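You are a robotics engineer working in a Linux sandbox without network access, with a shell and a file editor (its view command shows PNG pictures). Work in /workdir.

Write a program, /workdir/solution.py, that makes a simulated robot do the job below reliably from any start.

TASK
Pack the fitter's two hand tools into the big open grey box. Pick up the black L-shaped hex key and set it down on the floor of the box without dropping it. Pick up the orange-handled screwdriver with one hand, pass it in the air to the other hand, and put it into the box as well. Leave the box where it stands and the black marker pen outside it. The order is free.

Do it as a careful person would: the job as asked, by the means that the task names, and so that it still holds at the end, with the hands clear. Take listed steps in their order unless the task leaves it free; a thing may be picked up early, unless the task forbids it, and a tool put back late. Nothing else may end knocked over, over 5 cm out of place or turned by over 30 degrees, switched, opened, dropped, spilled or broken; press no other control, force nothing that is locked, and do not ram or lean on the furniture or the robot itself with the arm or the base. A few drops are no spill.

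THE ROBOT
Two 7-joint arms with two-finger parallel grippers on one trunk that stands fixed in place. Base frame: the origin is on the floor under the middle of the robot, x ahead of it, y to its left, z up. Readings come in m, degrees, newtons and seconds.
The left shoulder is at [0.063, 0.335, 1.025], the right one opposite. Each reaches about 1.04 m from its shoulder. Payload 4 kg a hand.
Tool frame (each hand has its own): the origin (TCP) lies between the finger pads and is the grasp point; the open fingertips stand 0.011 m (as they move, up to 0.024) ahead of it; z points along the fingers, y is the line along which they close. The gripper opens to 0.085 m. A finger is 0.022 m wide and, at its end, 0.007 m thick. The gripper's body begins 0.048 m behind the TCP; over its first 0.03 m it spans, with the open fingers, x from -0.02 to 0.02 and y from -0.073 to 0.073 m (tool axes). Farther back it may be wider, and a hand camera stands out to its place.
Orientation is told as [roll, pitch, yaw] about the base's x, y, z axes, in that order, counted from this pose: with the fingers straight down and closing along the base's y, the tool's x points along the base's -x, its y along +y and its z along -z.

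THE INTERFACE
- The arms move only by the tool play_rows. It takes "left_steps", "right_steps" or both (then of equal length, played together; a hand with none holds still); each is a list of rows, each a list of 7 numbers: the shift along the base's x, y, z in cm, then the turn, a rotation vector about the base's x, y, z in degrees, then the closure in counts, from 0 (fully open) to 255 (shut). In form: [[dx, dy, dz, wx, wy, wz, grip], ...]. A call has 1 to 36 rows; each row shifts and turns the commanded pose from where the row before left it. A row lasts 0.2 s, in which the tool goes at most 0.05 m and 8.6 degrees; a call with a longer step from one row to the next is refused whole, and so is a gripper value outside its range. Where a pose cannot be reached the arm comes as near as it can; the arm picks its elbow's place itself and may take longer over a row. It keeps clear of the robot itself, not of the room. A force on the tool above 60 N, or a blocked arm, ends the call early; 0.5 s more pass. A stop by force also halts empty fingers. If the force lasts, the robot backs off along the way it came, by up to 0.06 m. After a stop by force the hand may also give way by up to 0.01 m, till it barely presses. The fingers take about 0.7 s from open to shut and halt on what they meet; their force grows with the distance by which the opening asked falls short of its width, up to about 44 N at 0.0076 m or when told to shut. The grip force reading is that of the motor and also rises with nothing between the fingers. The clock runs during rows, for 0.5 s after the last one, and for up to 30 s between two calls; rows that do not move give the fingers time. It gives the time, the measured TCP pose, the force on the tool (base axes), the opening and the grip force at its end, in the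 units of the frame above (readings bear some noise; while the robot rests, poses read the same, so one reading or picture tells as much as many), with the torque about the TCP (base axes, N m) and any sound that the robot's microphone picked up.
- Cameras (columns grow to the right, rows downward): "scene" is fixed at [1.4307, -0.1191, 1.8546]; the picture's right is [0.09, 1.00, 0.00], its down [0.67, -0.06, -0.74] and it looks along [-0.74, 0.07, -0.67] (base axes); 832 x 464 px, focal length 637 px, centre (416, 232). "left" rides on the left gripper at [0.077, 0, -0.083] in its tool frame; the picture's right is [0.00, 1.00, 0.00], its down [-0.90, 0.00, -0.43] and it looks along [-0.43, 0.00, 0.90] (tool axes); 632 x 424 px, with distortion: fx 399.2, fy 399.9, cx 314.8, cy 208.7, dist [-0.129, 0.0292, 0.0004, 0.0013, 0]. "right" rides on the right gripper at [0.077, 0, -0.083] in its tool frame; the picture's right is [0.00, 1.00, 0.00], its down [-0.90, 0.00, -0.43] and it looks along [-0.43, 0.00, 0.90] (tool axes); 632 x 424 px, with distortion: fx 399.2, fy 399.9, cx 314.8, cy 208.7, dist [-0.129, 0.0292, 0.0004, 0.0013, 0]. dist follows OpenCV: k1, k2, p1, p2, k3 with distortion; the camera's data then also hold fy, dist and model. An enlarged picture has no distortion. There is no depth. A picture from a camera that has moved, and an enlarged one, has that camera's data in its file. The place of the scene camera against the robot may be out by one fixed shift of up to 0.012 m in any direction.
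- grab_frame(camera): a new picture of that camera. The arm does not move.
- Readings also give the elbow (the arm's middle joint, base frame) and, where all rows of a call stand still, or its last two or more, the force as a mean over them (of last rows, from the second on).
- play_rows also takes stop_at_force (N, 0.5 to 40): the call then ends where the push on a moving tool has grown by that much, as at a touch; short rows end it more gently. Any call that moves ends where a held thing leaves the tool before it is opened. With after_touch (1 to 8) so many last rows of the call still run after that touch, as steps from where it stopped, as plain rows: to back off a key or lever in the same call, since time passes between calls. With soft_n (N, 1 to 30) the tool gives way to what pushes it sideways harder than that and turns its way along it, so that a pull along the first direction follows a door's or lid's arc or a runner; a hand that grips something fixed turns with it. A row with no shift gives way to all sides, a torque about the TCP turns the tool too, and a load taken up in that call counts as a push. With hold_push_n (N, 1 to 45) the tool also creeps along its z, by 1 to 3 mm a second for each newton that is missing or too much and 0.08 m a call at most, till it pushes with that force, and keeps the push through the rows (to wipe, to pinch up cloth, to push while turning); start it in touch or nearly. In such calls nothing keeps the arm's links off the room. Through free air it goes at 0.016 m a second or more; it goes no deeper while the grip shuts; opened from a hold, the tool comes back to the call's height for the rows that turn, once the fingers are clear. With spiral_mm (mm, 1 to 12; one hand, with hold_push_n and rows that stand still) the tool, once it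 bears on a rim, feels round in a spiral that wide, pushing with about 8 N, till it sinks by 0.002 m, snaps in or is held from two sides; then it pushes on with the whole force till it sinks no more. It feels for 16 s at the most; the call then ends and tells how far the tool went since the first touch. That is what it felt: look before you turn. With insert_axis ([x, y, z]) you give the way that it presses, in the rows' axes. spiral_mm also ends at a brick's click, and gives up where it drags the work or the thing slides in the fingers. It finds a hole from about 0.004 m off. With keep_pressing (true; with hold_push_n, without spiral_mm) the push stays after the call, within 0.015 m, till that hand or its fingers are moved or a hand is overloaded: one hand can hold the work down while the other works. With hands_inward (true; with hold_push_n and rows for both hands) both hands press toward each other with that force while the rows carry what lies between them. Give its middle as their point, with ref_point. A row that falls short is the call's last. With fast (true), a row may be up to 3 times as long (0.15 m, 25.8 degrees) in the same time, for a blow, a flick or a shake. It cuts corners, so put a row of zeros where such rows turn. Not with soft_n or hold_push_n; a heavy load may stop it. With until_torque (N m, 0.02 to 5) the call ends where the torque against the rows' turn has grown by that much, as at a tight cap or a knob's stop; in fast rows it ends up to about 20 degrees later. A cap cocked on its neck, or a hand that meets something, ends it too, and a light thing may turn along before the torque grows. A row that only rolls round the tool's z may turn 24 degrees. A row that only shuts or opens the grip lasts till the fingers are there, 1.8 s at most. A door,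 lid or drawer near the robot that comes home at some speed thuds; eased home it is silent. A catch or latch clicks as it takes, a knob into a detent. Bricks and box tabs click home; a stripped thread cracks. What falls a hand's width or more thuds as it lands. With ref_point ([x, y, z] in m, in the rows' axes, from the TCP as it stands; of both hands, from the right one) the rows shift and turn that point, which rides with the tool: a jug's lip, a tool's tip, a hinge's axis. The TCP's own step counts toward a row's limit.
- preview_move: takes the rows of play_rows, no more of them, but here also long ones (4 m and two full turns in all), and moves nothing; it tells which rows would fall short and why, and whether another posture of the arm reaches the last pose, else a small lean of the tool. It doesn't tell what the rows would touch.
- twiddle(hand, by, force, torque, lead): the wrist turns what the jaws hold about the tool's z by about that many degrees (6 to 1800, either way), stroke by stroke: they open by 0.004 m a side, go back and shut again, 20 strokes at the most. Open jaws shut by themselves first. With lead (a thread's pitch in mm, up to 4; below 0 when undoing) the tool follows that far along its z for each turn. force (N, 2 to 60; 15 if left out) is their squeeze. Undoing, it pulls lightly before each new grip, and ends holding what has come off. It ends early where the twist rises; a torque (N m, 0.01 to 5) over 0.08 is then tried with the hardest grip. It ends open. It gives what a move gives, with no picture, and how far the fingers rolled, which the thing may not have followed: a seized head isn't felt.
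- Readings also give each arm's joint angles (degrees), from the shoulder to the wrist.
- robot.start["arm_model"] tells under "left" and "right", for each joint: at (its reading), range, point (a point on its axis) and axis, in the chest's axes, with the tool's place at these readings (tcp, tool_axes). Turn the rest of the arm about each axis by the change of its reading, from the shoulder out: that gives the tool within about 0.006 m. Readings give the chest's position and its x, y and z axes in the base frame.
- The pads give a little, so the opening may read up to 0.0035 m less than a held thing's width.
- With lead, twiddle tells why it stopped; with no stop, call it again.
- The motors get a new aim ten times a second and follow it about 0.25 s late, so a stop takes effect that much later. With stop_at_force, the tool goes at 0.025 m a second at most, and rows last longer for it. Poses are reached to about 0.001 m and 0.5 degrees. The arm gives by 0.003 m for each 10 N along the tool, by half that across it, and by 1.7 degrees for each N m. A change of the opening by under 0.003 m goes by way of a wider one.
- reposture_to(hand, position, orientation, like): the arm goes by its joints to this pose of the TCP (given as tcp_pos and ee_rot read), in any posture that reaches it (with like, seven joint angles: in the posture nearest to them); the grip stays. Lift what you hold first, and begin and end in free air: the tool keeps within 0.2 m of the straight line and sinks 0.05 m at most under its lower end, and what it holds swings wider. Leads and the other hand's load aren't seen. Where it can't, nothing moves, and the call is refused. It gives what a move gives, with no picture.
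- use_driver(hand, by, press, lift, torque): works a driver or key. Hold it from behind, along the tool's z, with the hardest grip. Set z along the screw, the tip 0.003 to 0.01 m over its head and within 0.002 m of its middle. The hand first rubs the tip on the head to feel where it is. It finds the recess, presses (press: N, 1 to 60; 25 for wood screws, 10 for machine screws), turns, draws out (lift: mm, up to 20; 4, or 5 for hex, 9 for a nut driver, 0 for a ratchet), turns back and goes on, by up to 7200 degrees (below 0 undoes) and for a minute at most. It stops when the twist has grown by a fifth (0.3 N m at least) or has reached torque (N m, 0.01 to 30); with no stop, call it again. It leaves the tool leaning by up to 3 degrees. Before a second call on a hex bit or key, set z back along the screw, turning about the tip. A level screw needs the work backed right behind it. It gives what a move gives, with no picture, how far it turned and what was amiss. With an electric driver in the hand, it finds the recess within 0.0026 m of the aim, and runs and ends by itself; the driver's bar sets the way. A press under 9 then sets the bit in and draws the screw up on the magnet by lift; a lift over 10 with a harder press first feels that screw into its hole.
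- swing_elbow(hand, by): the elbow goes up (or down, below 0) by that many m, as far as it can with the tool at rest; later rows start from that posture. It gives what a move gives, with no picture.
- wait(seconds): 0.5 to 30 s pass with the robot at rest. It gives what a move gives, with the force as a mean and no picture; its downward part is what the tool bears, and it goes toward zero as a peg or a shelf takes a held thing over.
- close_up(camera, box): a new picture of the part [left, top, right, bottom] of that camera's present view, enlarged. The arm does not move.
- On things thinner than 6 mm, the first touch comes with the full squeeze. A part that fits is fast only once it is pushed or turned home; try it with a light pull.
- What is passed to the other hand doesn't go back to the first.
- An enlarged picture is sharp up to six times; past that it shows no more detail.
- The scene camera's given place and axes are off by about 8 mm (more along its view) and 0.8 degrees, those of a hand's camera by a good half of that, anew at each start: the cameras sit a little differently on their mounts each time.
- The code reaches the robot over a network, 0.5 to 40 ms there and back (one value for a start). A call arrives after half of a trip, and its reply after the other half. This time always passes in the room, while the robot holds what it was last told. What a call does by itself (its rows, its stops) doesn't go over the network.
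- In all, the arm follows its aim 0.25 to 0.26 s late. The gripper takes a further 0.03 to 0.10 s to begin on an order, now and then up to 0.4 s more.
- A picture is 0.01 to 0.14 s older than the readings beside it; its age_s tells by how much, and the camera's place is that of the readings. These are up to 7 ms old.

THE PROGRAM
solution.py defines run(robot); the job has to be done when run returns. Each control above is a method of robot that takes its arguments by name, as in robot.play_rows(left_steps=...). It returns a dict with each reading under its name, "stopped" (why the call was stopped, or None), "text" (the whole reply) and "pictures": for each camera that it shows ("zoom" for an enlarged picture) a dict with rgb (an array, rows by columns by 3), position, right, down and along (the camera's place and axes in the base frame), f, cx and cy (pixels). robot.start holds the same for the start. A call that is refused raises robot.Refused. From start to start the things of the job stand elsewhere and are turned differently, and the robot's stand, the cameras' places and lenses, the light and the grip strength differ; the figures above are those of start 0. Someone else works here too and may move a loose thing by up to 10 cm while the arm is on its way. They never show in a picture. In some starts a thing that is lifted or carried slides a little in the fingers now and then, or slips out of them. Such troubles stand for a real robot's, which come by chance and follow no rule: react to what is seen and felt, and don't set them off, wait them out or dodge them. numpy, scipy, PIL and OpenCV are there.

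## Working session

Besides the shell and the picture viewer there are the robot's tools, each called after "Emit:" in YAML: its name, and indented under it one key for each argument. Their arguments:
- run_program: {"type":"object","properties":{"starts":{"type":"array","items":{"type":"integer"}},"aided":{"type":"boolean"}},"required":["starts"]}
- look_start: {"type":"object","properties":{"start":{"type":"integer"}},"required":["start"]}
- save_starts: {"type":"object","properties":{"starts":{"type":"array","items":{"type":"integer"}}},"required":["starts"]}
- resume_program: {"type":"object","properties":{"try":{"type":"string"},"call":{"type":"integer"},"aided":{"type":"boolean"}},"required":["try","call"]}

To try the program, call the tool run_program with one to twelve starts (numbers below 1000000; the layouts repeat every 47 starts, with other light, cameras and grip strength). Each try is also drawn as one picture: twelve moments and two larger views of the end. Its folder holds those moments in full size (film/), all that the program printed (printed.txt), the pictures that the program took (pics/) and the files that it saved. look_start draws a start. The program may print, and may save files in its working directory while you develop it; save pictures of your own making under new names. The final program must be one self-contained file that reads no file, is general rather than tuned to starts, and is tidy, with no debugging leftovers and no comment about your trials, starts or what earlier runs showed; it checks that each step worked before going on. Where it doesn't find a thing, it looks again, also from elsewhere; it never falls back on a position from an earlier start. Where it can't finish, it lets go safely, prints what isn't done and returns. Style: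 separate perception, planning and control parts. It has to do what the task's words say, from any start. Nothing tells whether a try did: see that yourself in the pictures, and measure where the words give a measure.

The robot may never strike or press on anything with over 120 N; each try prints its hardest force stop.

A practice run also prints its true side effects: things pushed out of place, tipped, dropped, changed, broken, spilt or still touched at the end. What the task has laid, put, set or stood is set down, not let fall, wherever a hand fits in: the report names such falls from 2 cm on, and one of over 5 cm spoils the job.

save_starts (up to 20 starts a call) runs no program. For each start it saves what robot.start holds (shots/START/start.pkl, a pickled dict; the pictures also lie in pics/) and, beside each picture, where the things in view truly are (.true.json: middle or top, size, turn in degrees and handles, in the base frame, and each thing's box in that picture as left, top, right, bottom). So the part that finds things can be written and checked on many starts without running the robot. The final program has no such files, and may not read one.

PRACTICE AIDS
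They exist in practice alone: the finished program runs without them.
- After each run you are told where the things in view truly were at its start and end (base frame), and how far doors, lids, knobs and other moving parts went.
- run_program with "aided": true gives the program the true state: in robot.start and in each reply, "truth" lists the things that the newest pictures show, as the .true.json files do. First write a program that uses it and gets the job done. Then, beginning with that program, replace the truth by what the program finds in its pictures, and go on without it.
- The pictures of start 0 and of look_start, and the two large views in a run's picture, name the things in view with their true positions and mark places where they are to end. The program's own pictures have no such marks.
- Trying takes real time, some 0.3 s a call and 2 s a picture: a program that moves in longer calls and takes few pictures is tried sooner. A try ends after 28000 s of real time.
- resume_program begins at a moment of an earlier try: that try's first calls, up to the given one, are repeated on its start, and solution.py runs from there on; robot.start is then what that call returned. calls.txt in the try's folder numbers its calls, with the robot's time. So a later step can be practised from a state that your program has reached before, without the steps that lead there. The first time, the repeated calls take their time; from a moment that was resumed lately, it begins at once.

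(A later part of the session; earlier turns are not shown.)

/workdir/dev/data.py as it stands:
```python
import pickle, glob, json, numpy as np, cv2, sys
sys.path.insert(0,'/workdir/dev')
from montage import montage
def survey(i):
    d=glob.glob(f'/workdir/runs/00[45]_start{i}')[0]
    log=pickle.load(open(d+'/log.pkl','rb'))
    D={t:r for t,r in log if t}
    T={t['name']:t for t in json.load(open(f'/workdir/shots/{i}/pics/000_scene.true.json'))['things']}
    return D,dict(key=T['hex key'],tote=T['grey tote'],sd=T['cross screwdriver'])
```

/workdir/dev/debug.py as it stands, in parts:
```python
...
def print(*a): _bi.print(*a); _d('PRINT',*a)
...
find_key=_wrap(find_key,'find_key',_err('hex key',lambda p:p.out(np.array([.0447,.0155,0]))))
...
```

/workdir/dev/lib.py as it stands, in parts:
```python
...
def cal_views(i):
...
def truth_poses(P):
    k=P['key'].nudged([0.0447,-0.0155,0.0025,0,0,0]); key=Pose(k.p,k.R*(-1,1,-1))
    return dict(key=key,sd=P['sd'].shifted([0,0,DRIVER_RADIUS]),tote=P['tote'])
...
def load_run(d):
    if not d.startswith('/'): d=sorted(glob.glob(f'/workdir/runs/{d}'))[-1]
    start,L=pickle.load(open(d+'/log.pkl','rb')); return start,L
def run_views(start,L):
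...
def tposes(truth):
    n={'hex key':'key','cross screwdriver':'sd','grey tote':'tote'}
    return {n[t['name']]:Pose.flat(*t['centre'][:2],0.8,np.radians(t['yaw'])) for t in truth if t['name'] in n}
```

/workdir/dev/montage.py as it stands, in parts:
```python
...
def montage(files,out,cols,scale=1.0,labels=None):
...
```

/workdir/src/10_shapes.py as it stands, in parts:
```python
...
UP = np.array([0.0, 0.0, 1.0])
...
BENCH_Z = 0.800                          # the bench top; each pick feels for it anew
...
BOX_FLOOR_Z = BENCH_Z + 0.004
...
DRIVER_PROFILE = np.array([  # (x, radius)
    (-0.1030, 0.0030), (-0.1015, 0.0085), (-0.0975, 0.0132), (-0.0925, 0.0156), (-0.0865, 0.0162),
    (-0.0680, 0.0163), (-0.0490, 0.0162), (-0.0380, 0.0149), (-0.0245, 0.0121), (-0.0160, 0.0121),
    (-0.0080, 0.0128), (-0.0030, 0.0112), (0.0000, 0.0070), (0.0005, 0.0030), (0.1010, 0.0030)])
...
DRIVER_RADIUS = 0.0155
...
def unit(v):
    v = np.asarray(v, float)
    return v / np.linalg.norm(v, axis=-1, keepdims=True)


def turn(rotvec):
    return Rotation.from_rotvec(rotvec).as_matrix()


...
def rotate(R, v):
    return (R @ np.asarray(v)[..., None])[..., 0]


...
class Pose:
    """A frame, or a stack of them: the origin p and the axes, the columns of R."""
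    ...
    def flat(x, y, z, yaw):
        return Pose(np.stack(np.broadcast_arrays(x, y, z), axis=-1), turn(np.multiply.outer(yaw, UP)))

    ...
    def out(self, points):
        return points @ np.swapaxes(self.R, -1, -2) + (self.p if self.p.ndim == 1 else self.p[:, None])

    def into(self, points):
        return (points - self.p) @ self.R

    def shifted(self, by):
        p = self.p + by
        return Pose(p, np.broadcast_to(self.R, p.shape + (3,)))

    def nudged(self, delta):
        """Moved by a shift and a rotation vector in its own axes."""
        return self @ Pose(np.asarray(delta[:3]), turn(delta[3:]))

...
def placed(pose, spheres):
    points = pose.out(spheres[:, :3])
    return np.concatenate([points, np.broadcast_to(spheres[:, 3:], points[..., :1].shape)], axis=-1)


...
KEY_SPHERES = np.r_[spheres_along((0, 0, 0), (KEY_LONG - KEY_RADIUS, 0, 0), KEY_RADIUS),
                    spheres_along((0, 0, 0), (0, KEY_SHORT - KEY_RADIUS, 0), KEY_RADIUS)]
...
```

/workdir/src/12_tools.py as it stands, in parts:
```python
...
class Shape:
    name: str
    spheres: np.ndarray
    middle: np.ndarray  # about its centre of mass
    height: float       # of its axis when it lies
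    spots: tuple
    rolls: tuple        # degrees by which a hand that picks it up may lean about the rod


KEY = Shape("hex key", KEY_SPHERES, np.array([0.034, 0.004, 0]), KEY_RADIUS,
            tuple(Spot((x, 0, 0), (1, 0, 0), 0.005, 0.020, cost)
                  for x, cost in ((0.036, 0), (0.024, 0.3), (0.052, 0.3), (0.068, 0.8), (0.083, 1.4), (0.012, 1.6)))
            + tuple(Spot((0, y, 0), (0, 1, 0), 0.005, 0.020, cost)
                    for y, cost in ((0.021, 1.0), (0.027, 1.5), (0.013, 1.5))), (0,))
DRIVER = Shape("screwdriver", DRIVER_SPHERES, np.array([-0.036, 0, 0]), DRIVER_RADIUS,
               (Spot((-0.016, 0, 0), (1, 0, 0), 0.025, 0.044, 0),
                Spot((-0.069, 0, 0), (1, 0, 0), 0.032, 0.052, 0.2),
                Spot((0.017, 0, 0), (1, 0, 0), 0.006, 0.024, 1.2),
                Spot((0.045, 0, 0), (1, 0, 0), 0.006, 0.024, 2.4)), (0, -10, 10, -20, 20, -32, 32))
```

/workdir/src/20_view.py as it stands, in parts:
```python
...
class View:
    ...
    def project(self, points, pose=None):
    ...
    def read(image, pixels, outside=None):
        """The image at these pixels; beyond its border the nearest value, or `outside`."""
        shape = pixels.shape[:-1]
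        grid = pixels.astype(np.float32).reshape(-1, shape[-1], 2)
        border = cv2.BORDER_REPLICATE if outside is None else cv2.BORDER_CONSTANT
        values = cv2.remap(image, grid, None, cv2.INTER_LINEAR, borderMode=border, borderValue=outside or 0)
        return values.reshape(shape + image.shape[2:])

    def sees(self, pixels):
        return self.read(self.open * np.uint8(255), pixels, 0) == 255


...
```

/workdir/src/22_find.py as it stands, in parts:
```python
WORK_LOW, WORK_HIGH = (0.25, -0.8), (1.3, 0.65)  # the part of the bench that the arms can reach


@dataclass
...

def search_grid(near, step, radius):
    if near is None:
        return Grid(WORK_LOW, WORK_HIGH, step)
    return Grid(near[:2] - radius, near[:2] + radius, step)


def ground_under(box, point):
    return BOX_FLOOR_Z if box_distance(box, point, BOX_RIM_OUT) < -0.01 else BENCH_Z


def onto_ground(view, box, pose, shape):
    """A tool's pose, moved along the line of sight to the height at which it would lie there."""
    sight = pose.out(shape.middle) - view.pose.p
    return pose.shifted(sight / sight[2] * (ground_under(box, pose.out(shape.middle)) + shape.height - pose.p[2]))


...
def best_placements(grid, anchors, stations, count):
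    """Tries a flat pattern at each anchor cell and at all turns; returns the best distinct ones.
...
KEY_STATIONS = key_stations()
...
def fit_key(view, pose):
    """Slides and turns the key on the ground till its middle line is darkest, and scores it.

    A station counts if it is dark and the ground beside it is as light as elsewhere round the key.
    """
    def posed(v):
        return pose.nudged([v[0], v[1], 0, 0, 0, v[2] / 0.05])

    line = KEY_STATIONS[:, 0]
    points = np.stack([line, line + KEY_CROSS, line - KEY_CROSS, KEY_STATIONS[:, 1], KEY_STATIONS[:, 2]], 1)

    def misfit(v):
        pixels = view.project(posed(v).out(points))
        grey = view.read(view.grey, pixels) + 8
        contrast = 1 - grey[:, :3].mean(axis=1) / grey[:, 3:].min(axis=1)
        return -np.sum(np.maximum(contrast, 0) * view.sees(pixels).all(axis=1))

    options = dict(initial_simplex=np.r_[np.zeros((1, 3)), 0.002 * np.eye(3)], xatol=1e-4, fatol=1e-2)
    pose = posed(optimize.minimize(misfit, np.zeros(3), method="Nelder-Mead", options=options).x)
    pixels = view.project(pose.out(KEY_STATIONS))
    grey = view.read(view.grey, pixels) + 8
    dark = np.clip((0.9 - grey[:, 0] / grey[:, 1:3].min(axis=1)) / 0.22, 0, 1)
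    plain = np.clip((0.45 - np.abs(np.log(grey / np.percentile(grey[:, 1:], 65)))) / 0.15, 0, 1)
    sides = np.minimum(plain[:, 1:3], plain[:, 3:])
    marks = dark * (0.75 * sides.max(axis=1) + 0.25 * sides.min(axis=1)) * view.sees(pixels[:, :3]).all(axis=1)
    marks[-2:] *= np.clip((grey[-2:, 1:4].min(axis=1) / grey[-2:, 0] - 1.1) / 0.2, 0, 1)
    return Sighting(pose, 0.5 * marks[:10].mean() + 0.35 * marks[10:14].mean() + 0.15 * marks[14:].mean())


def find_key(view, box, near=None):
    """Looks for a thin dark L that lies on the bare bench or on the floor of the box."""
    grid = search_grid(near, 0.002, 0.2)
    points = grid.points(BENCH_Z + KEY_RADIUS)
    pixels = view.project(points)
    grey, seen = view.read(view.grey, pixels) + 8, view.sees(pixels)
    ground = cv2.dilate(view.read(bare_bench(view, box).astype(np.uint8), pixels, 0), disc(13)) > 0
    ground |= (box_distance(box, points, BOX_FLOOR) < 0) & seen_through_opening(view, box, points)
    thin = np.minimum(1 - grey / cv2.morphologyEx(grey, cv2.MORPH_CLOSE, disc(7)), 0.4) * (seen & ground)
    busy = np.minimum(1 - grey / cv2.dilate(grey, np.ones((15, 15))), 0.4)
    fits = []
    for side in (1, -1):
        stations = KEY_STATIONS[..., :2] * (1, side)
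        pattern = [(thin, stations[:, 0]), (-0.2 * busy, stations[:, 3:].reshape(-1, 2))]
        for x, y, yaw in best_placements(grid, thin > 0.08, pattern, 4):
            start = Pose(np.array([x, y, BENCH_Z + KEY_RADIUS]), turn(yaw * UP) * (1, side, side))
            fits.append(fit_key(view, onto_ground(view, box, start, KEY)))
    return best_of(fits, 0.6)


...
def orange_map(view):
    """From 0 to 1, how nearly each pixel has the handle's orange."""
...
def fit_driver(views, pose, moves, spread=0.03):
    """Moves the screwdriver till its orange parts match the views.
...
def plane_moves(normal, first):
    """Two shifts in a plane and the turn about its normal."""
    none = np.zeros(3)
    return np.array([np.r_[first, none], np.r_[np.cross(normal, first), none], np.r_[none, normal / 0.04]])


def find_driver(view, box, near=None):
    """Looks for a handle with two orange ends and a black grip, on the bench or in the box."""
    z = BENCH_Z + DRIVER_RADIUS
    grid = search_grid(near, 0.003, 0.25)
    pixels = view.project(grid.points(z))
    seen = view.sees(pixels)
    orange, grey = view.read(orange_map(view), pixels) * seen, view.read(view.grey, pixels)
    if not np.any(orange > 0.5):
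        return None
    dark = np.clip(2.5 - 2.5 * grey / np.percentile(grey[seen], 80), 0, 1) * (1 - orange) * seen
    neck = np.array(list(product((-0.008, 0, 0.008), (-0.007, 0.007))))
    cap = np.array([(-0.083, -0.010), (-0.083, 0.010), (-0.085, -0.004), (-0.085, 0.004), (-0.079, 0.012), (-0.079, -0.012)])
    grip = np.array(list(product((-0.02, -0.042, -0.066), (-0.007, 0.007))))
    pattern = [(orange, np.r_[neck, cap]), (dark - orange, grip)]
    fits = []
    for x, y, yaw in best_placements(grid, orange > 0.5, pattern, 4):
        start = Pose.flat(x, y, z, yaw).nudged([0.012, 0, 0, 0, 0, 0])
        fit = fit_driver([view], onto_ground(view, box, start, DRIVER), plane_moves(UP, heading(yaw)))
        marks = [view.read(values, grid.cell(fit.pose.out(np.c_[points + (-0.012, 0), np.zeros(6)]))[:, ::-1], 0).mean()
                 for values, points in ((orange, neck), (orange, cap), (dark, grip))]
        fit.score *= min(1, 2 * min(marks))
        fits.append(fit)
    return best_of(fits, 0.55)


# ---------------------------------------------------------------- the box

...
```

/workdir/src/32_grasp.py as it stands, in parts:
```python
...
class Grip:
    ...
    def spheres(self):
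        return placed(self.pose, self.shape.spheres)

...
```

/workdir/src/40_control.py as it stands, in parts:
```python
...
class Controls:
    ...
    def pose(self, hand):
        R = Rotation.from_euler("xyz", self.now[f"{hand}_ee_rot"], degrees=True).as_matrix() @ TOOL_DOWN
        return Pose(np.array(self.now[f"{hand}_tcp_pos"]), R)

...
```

```bash
cd /workdir; cat dev/t_find.py; cat > dev/t_kd.py <<'P'
exec(open('/workdir/dev/lib.py').read())
def stats(v,pose,tag):
    f=fit_key(v,pose); px=v.project(f.pose.out(KEY_STATIONS)); ok=v.sees(px[:,:3]).all(axis=1)
    if ok.mean()<.9: return
    g=v.read(v.grey,px)+8; gr=np.percentile(g[:,1:],65); r=g[:,0]/gr
    print(tag,'d%.2f'%np.linalg.norm(v.pose.p-pose.p),'ground %d'%gr,'ratio med %.2f max %.2f'%(np.median(r),np.sort(r[:15])[-2]),'ends',r[-2:].round(2),'sc %.2f'%f.score)
for i in range(0,20,2):
    V,P=cal_views(i); T=truth_poses(P)
    for k in ('ra','rd'): stats(V[k],T['key'],f'{i}{k}')
for d in ('007_start0','008_start14','008_start15'):
    s,L=load_run(d)
    for n,c,v,st,tr in run_views(s,L):
        t=tposes(tr or [])
        if 'key' in t and c!='scene' and n>17:
            t.setdefault('sd',t['key']); t.setdefault('tote',t['key']); k=truth_poses(t)['key']
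            if 'inspect' in st: k=k.shifted(.004*UP)
            stats(v,k,f'{d} {n} {st}')
P
python dev/t_kd.py
```

```text
exec(open('/workdir/dev/lib.py').read())
import time
what=sys.argv[1]
for i in range(20):
    V,P=cal_views(i); T=truth_poses(P); t=time.time()
    if what=='key': o=[perr(find_key(V[k],T['tote']),T['key'],at=(.04,0,0)) for k in ('rstart','ra','rb','rc','rd','ltote')]
    if what=='sd': o=[perr(find_driver(V[k],T['tote']),T['sd'],at=(-.05,0,0)) for k in ('rstart','ra','rb','rc','rd','ltote')]
    if what=='box': o=[perr(find_box(V[k],n),T['tote'],np.pi) for k,n in (('scene0',None),('scene',T['tote'].p),('lstart',None),('ltote',None))]
    print('%2d'%i,' '.join('%-21s'%x for x in o),round(time.time()-t,1))
0ra d0.46 ground 203 ratio med 0.35 max 0.42 ends [0.3  0.31] sc 0.93
0rd d0.41 ground 205 ratio med 0.38 max 0.44 ends [0.36 0.34] sc 0.94
2ra d0.44 ground 170 ratio med 0.32 max 0.35 ends [0.33 0.31] sc 1.00
2rd d0.41 ground 149 ratio med 0.35 max 0.40 ends [0.33 0.34] sc 1.00
4ra d0.44 ground 258 ratio med 0.41 max 0.45 ends [0.33 0.36] sc 1.00
4rd d0.46 ground 218 ratio med 0.46 max 0.54 ends [0.44 0.2 ] sc 1.00
6ra d0.43 ground 196 ratio med 0.40 max 0.45 ends [0.37 0.37] sc 1.00
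6rd d0.42 ground 178 ratio med 0.35 max 0.39 ends [0.31 0.36] sc 1.00
8ra d0.50 ground 142 ratio med 0.30 max 0.34 ends [0.33 0.33] sc 1.00
8rd d0.41 ground 126 ratio med 0.34 max 0.40 ends [0.41 0.33] sc 1.00
10ra d0.44 ground 194 ratio med 0.32 max 0.36 ends [0.33 0.27] sc 1.00
10rd d0.42 ground 182 ratio med 0.39 max 0.43 ends [0.41 0.34] sc 1.00
12ra d0.45 ground 158 ratio med 0.34 max 0.39 ends [0.21 0.35] sc 0.92
12rd d0.41 ground 162 ratio med 0.38 max 0.43 ends [0.24 0.34] sc 0.91
16ra d0.45 ground 136 ratio med 0.39 max 0.44 ends [0.4  0.32] sc 0.92
16rd d0.41 ground 130 ratio med 0.42 max 0.46 ends [0.43 0.33] sc 0.84
18ra d0.43 ground 184 ratio med 0.30 max 0.34 ends [0.29 0.3 ] sc 1.00
18rd d0.42 ground 178 ratio med 0.37 max 0.42 ends [0.36 0.35] sc 1.00
007_start0 18 ['survey'] d0.44 ground 216 ratio med 0.40 max 0.46 ends [0.35 0.35] sc 0.94
007_start0 20 ['survey'] d0.45 ground 194 ratio med 0.36 max 0.41 ends [0.31 0.32] sc 0.94
007_start0 23 ['pick'] d0.22 ground 213 ratio med 0.45 max 0.50 ends [0.37 0.5 ] sc 0.92
007_start0 74 ['inspect'] d0.43 ground 142 ratio med 0.56 max 0.60 ends [0.56 0.45] sc 1.00
008_start14 19 ['pick'] d0.23 ground 170 ratio med 0.45 max 0.47 ends [0.45 0.49] sc 0.67
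008_start14 21 ['pick'] d0.23 ground 180 ratio med 0.41 max 0.46 ends [0.4  0.41] sc 0.85
008_start14 23 ['pick'] d0.23 ground 163 ratio med 0.45 max 0.47 ends [0.45 0.49] sc 0.70
008_start14 34 ['pick'] d0.23 ground 172 ratio med 0.44 max 0.50 ends [0.45 0.51] sc 0.63
008_start14 36 ['pick'] d0.23 ground 154 ratio med 0.42 max 0.46 ends [0.43 0.41] sc 0.85
008_start14 38 ['pick'] d0.23 ground 174 ratio med 0.44 max 0.49 ends [0.44 0.5 ] sc 0.63
008_start14 51 ['pick'] d0.23 ground 177 ratio med 0.43 max 0.45 ends [0.44 0.46] sc 1.00
008_start15 19 ['pick'] d0.23 ground 177 ratio med 0.38 max 0.48 ends [0.33 0.23] sc 0.96
008_start15 72 ['inspect'] d0.44 ground 112 ratio med 0.53 max 0.66 ends [0.5 0.4] sc 0.96
```

```bash
cd /workdir; cat > dev/t_sep.py <<'P'
"true and false scores of the tool finders on all saved views"
exec(open('/workdir/dev/lib.py').read())
from multiprocessing import Pool
what=sys.argv[1]; runs=sys.argv[2:]
shape={'key':KEY,'sd':DRIVER}[what]; find={'key':find_key,'sd':find_driver}[what]
_best=best_of
def best_of(s,least=0): return [x for x in s if x]
def one(v,box,t,tag,near=None):
    fits=find(v,box,near) or []
    S=placed(t,shape.spheres); vis=v.sees(v.project(S[:,:3])[None])[0]
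    if what=='sd': vis=vis[:18]
    err=lambda f: np.abs(placed(f.pose,shape.spheres)-S)[:,:2].max()
    tr=_best([f for f in fits if err(f)<.02]); fa=_best([f for f in fits if err(f)>=.02])
    return tag,vis.mean(),tr.score if tr else 0,fa.score if fa else 0,err(tr) if tr else 0
def job(i):
    if isinstance(i,int):
        V,P=cal_views(i); T=truth_poses(P)
        return [one(V[k],T['tote'],T[what],f'{i}{k}') for k in ('ra','rb','rc','rd','ltote')]
    s,L=load_run(i); out=[]; known=tposes(s['truth'])
    for n,c,v,st,tr in run_views(s,L):
        known.update(tposes(tr or []))
        z=[t['centre'][2] for t in tr or [] if t['name'].endswith({'key':'key','sd':'driver'}[what])]
        if c!='scene' and n and 'survey' not in st and 'locate_box' not in st and z and z[0]<.825:
            T=truth_poses(known); t=T[what]; t=t.shifted((ground_under(T['tote'],t.p)-BENCH_Z)*UP)
            out.append(one(v,T['tote'],t,f'{i[-11:]}#{n}{st[-1][:4]}',t.p))
    return out
ids=([] if 'only' in runs else list(range(20)))+[d for r in runs for d in sorted(glob.glob('/workdir/runs/'+r))]
R=sum(Pool(2).map(job,ids,1),[])
full=sorted([r for r in R if r[1]>.97],key=lambda r:r[2])
print(len(R),'views;',len(full),'in full view; lowest true:',' '.join('%s %.2f/%.2f'%(r[0],r[2],r[3]) for r in full[:14]))
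print('highest false:',' '.join('%s %.2f/%.2f'%(r[0],r[2],r[3]) for r in sorted(R,key=lambda r:-r[3])[:14]))
print('worst err:',' '.join('%s %.2f %.0fmm'%(r[0],r[2],1000*r[4]) for r in sorted([r for r in R if r[2]>.6],key=lambda r:-r[4])[:8]))
P
export OMP_NUM_THREADS=1; time python dev/t_sep.py key '00[78]_*'
python - <<'P'
s=open('/workdir/src/22_find.py').read()
s=s.replace('''    dark = np.clip((0.9 - grey[:, 0] / grey[:, 1:3].min(axis=1)) / 0.22, 0, 1)
    plain = np.clip((0.45 - np.abs(np.log(grey / np.percentile(grey[:, 1:], 65)))) / 0.15, 0, 1)
    sides = np.minimum(plain[:, 1:3], plain[:, 3:])
    marks = dark * (0.75 * sides.max(axis=1) + 0.25 * sides.min(axis=1)) * view.sees(pixels[:, :3]).all(axis=1)
''','''    shade = grey / np.percentile(grey[:, 1:], 65)
    black = np.clip(((0.9 if pose.p[2] > BOX_FLOOR_Z else 0.68) - shade[:, 0]) / 0.12, 0, 1)
    thin = np.clip((0.9 - shade[:, 0] / shade[:, 1:3].min(axis=1)) / 0.18, 0, 1)
    plain = np.clip((0.45 - np.abs(np.log(shade))) / 0.15, 0, 1)
    sides = np.minimum(plain[:, 1:3], plain[:, 3:])
    marks = black * thin * (0.35 + 0.45 * sides.max(axis=1) + 0.2 * sides.min(axis=1))
    marks *= view.sees(pixels[:, :3]).all(axis=1)
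''')
open('/workdir/src/22_find.py','w').write(s)
P
python dev/t_sep.py key '00[78]_*'
```

```text
123 views; 79 in full view; lowest true: 0ltote 0.00/0.50 1ltote 0.00/0.08 6ltote 0.00/0.00 7ltote 0.00/0.54 12ltote 0.00/0.04 16ltote 0.00/0.28 17rc 0.00/0.25 008_start16#30pass 0.41/0.44 16rc 0.43/0.39 008_start14#38pick 0.63/0.59 14rd 0.63/0.60 008_start14#34pick 0.64/0.64 008_start14#19pick 0.67/0.60 008_start14#23pick 0.69/0.60
highest false: 14ltote 0.00/0.76 0rc 0.00/0.75 7rc 0.00/0.71 12rc 0.00/0.70 4rd 1.00/0.70 12rd 0.92/0.68 7rd 1.00/0.67 0rb 0.88/0.67 19ltote 0.00/0.66 10rc 0.00/0.65 10rd 1.00/0.65 008_start15#19pick 0.96/0.65 008_start14#34pick 0.64/0.64 19rc 0.64/0.64
worst err: 19rc 0.64 5mm 4ra 1.00 5mm 4rd 1.00 5mm 7ra 1.00 4mm 12rd 0.92 4mm 4rb 1.00 4mm 2rc 0.90 4mm 0rb 0.88 4mm
123 views; 79 in full view; lowest true: 0ltote 0.00/0.56 1ltote 0.00/0.07 6ltote 0.00/0.00 7ltote 0.00/0.55 12ltote 0.00/0.03 16ltote 0.00/0.30 17rc 0.00/0.29 008_start16#30pass 0.42/0.48 16rc 0.47/0.44 008_start14#38pick 0.63/0.59 14rd 0.64/0.59 008_start14#34pick 0.66/0.63 008_start14#19pick 0.70/0.60 008_start14#23pick 0.72/0.60
highest false: 14ltote 0.00/0.78 4rd 0.99/0.76 19ltote 0.00/0.75 0rb 0.90/0.73 3rd 1.00/0.73 12rc 0.00/0.72 7rc 0.00/0.72 7rd 1.00/0.72 12rd 0.95/0.71 12rb 0.95/0.70 19rc 0.64/0.70 10rd 1.00/0.68 10rc 0.00/0.67 0rc 0.00/0.65
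worst err: 19rc 0.64 5mm 4ra 1.00 5mm 4rd 0.99 5mm 7ra 1.00 4mm 12rd 0.95 4mm 4rb 1.00 4mm 2rc 0.91 4mm 0rb 0.90 4mm
real	0m35.233s
user	1m2.466s
sys	0m4.833s
```

```bash
cd /workdir; cat > dev/t_fp2.py <<'P'
exec(open('/workdir/dev/lib.py').read())
def best_of(s,least=0): return [x for x in s if x]
ims=[];lab=[]
for tag in sys.argv[1:]:
    i=int(''.join(c for c in tag if c.isdigit())); k=tag[len(str(i)):]
    V,P=cal_views(i); T=truth_poses(P); v=V[k]; S=placed(T['key'],KEY_SPHERES)
    f=max([f for f in find_key(v,T['tote']) if np.abs(placed(f.pose,KEY_SPHERES)-S).max()>.02],key=lambda f:f.score)
    px=v.project(f.pose.out(KEY_STATIONS[:,0])); c=px.mean(0)
    im=cv2.getRectSubPix(v.rgb.astype(np.uint8)[...,::-1].copy(),(140,140),tuple(c)); im=cv2.resize(im,None,fx=2,fy=2)
    for p in (px-c+70)*2: cv2.circle(im,p.astype(int),1,(0,0,255),-1)
    ims.append(im); lab.append('%s %.2f'%(tag,f.score))
montage(ims,'dev/a.png',5,1,lab)
P
python dev/t_fp2.py 14ltote 4rd 19ltote 0rb 3rd 12rc 7rc 7rd 12rd 19rc
```

```text
(no output)
```

View /workdir/dev/a.png

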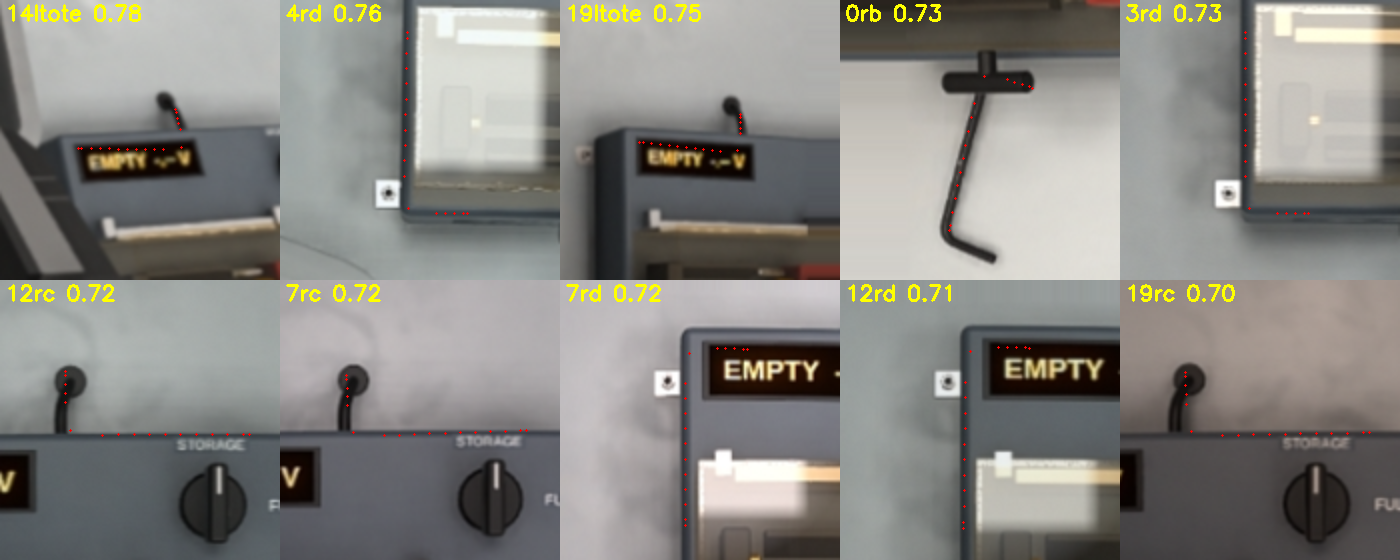

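```bash
cd /workdir; python - <<'P'
s=open('/workdir/src/22_find.py').read()
s=s.replace('''def search_grid(near''','''def likeliest(shape, sightings, expected=None):
    """The sighting that is borne out best, given a list of them for each view, or None.

    What only looks like the tool stands higher than it, and so seems to move from view to view.
    """
    def support(pose):
        scores = [max((s.score for s in seen if shape.apart(s.pose, pose) < SAME_PLACE), default=0) for seen in sightings]
        bonus = 0.15 * (expected is not None and shape.apart(expected, pose) < SAME_PLACE)
        return np.sum(np.maximum(np.array(scores) - 0.45, 0) ** 1.5) + bonus

    return max((s for seen in sightings for s in seen), key=lambda s: support(s.pose) + 0.01 * s.score, default=None)


def search_grid(near''')
s=s.replace('''that the arms can reach
''','''that the arms can reach
SAME_PLACE = 0.012                               # two sightings that differ by less are of one thing
''')
s=s.replace('''def find_key(view, box, near=None):
    """Looks for a thin dark L that lies on the bare bench or on the floor of the box."""
    grid = search_grid(near, 0.002, 0.2)
''','''def find_key(view, box, expected=None):
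    """The sightings of a thin dark L on the bare bench or the box's floor, near the expected pose if any."""
    grid = search_grid(expected and expected.p, 0.002, 0.22)
''')
s=s.replace('''    fits = []
    for side in (1, -1):''','''    fits = [fit_key(view, expected)] if expected else []
    for side in (1, -1):''')
s=s.replace('''    return best_of(fits, 0.6)
''','''    return [fit for fit in fits if fit.score > 0.55]
''')
a=s.index('def find_driver'); b=s.index('# ---------------------------------------------------------------- the box')
s=s[:a]+'''def shows_colours(view, pose, orange, dark):
    """From 0 to 1, how well the worst of neck, grip and cap has its colour on the camera's side."""
    eye = unit(pose.into(view.pose.p) * (0, 1, 1))
    around = rotate(turn(np.outer((-0.9, -0.5, 0.5, 0.9), (1, 0, 0))), eye)
    marks = []
    for places, colour in (((-0.018, -0.009), orange), ((-0.04, -0.056, -0.072), dark), ((-0.09, -0.093), orange)):
        points = np.concatenate([(x, 0, 0) + np.interp(x, *DRIVER_PROFILE.T) * around for x in places])
        pixels = view.project(pose.out(points))
        marks.append(np.where(view.sees(pixels), view.read(colour, pixels), 0.38).mean())
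    return min(1, 2 * min(marks))


def find_driver(view, box, expected=None):
    """The sightings of a handle with two orange ends and a black grip, near the expected pose if any."""
    z = BENCH_Z + DRIVER_RADIUS
    grid = search_grid(expected and expected.p, 0.003, 0.25)
    pixels = view.project(grid.points(z))
    orange = orange_map(view) * view.open
    dark = np.clip(2.5 - 2.5 * view.grey / np.percentile(view.grey[view.open > 0], 80), 0, 1) * (1 - orange) * view.open
    flat_orange, flat_dark = (view.read(colour.astype(np.float32), pixels, 0) for colour in (orange, dark))
    neck = list(product((-0.008, 0, 0.008), (-0.007, 0.007)))
    cap = [(x, side * y) for x, y in ((-0.079, 0.012), (-0.083, 0.010), (-0.085, 0.004)) for side in (1, -1)]
    grip = list(product((-0.02, -0.042, -0.066), (-0.007, 0.007)))
    pattern = [(flat_orange, np.array(neck + cap)), (flat_dark - flat_orange, np.array(grip))]
    starts = [onto_ground(view, box, Pose.flat(x, y, z, yaw).nudged([0.012, 0, 0, 0, 0, 0]), DRIVER)
              for x, y, yaw in best_placements(grid, flat_orange > 0.5, pattern, 4)]
    fits = [fit_driver([view], start, plane_moves(UP, start.R[:, 0])) for start in starts + [expected] * bool(expected)]
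    for fit in fits:
        fit.score *= shows_colours(view, fit.pose, orange, dark.astype(np.float32))
    return [fit for fit in fits if fit.score > 0.55]


'''+s[b:]
open('/workdir/src/22_find.py','w').write(s)
s=open('/workdir/src/12_tools.py').read()
s=s.replace('''may lean about the rod
''','''may lean about the rod

    def apart(self, one, other):
        """How far any part of the tool moves from one pose to the other."""
        return np.linalg.norm(one.out(self.spheres[:, :3]) - other.out(self.spheres[:, :3]), axis=1).max()
''')
open('/workdir/src/12_tools.py','w').write(s)
s=open('/workdir/dev/t_sep.py').read()
s=s.replace("def best_of(s,least=0): return [x for x in s if x]\n","").replace("f'{i[-11:]}#{n}{st[-1][:4]}',t.p)","f'{i[-11:]}#{n}{st[-1][:4]}',t.nudged([.003,.003,0,0,0,.03]))")
open('/workdir/dev/t_sep.py','w').write(s)
P
export OMP_NUM_THREADS=1; time python dev/t_sep.py sd '00[78]_*'
```

```text
125 views; 61 in full view; lowest true: 0ltote 0.78/0.63 8rc 0.79/0.61 12ltote 0.80/0.67 14rd 0.81/0.64 9rc 0.81/0.65 1ltote 0.82/0.67 5ra 0.82/0.65 17rb 0.82/0.63 9rb 0.82/0.60 8rd 0.82/0.64 5rd 0.83/0.59 14ra 0.83/0.58 3rc 0.83/0.58 17rc 0.83/0.65
highest false: /007_start0#23pick 0.80/0.71 6rc 0.84/0.70 19ltote 0.79/0.69 9rd 0.82/0.68 1ltote 0.82/0.67 8rb 0.81/0.67 12ltote 0.80/0.67 7ra 0.93/0.66 11ra 0.84/0.65 13ra 0.84/0.65 9rc 0.81/0.65 2rb 0.85/0.65 17rc 0.83/0.65 5ra 0.82/0.65
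worst err: /007_start0#23pick 0.80 14mm 008_start16#47insp 0.86 10mm /007_start0#74insp 0.85 10mm 0ltote 0.78 10mm 9rc 0.81 9mm 008_start15#72insp 0.83 9mm 4rb 0.84 8mm 6rc 0.84 7mm
real	1m1.172s
user	1m53.601s
sys	0m3.263s
```

```bash
cd /workdir; python - <<'P'
s=open('/workdir/src/22_find.py').read()
s=s.replace('''def shows_colours(view, pose, orange, dark):
    """From 0 to 1, how well the worst of neck, grip and cap has its colour on the camera's side."""
    eye = unit(pose.into(view.pose.p) * (0, 1, 1))
    around = rotate(turn(np.outer((-0.9, -0.5, 0.5, 0.9), (1, 0, 0))), eye)
    marks = []
''','''def shows_parts(view, pose, orange, dark):
    """From 0 to 1, how well the least clear of shaft, neck, grip and cap shows; a hidden one half counts."""
    eye = unit(pose.into(view.pose.p) * (0, 1, 1))
    around = rotate(turn(np.outer((-0.9, -0.5, 0.5, 0.9), (1, 0, 0))), eye)
    across = np.outer(np.linspace(-0.008, 0.008, 17), np.cross((1, 0, 0), eye))
    pixels = view.project(pose.out(np.outer(np.linspace(0.02, 0.06, 5), (1, 0, 0))[:, None] + across))
    stripe = np.clip(np.ptp(np.log(view.read(view.grey, pixels) + 15), axis=1) / 0.15 - 1, 0, 1)
    marks = [np.where(view.sees(pixels).all(axis=1), stripe, 0.38).mean()]
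''').replace("shows_colours(view, fit","shows_parts(view, fit")
open('/workdir/src/22_find.py','w').write(s)
P
export OMP_NUM_THREADS=1; time python dev/t_sep.py sd '00[78]_*'
```

```text
125 views; 61 in full view; lowest true: 0ltote 0.78/0.00 8rc 0.79/0.00 12ltote 0.80/0.00 14rd 0.81/0.64 9rc 0.81/0.00 1ltote 0.82/0.00 5ra 0.82/0.00 17rb 0.82/0.00 9rb 0.82/0.00 8rd 0.82/0.00 5rd 0.83/0.00 14ra 0.83/0.58 3rc 0.83/0.58 17rc 0.83/0.00
highest false: 008_start14#67pick 0.85/0.64 008_start14#63pick 0.85/0.64 008_start14#75pick 0.85/0.64 008_start14#71pick 0.85/0.64 14rd 0.81/0.64 3ra 0.84/0.63 3rd 0.84/0.61 16rb 0.00/0.61 14rc 0.83/0.60 0ra 0.86/0.60 008_start14#73sear 0.85/0.58 008_start14#69sear 0.85/0.58 3rc 0.83/0.58 008_start14#65sear 0.85/0.58
worst err: /007_start0#23pick 0.61 14mm 008_start16#47insp 0.86 10mm /007_start0#74insp 0.85 10mm 0ltote 0.78 10mm 9rc 0.81 9mm 008_start15#72insp 0.83 9mm 4rb 0.84 8mm 6rc 0.64 7mm
real	1m14.770s
user	2m14.293s
sys	0m5.104s
```

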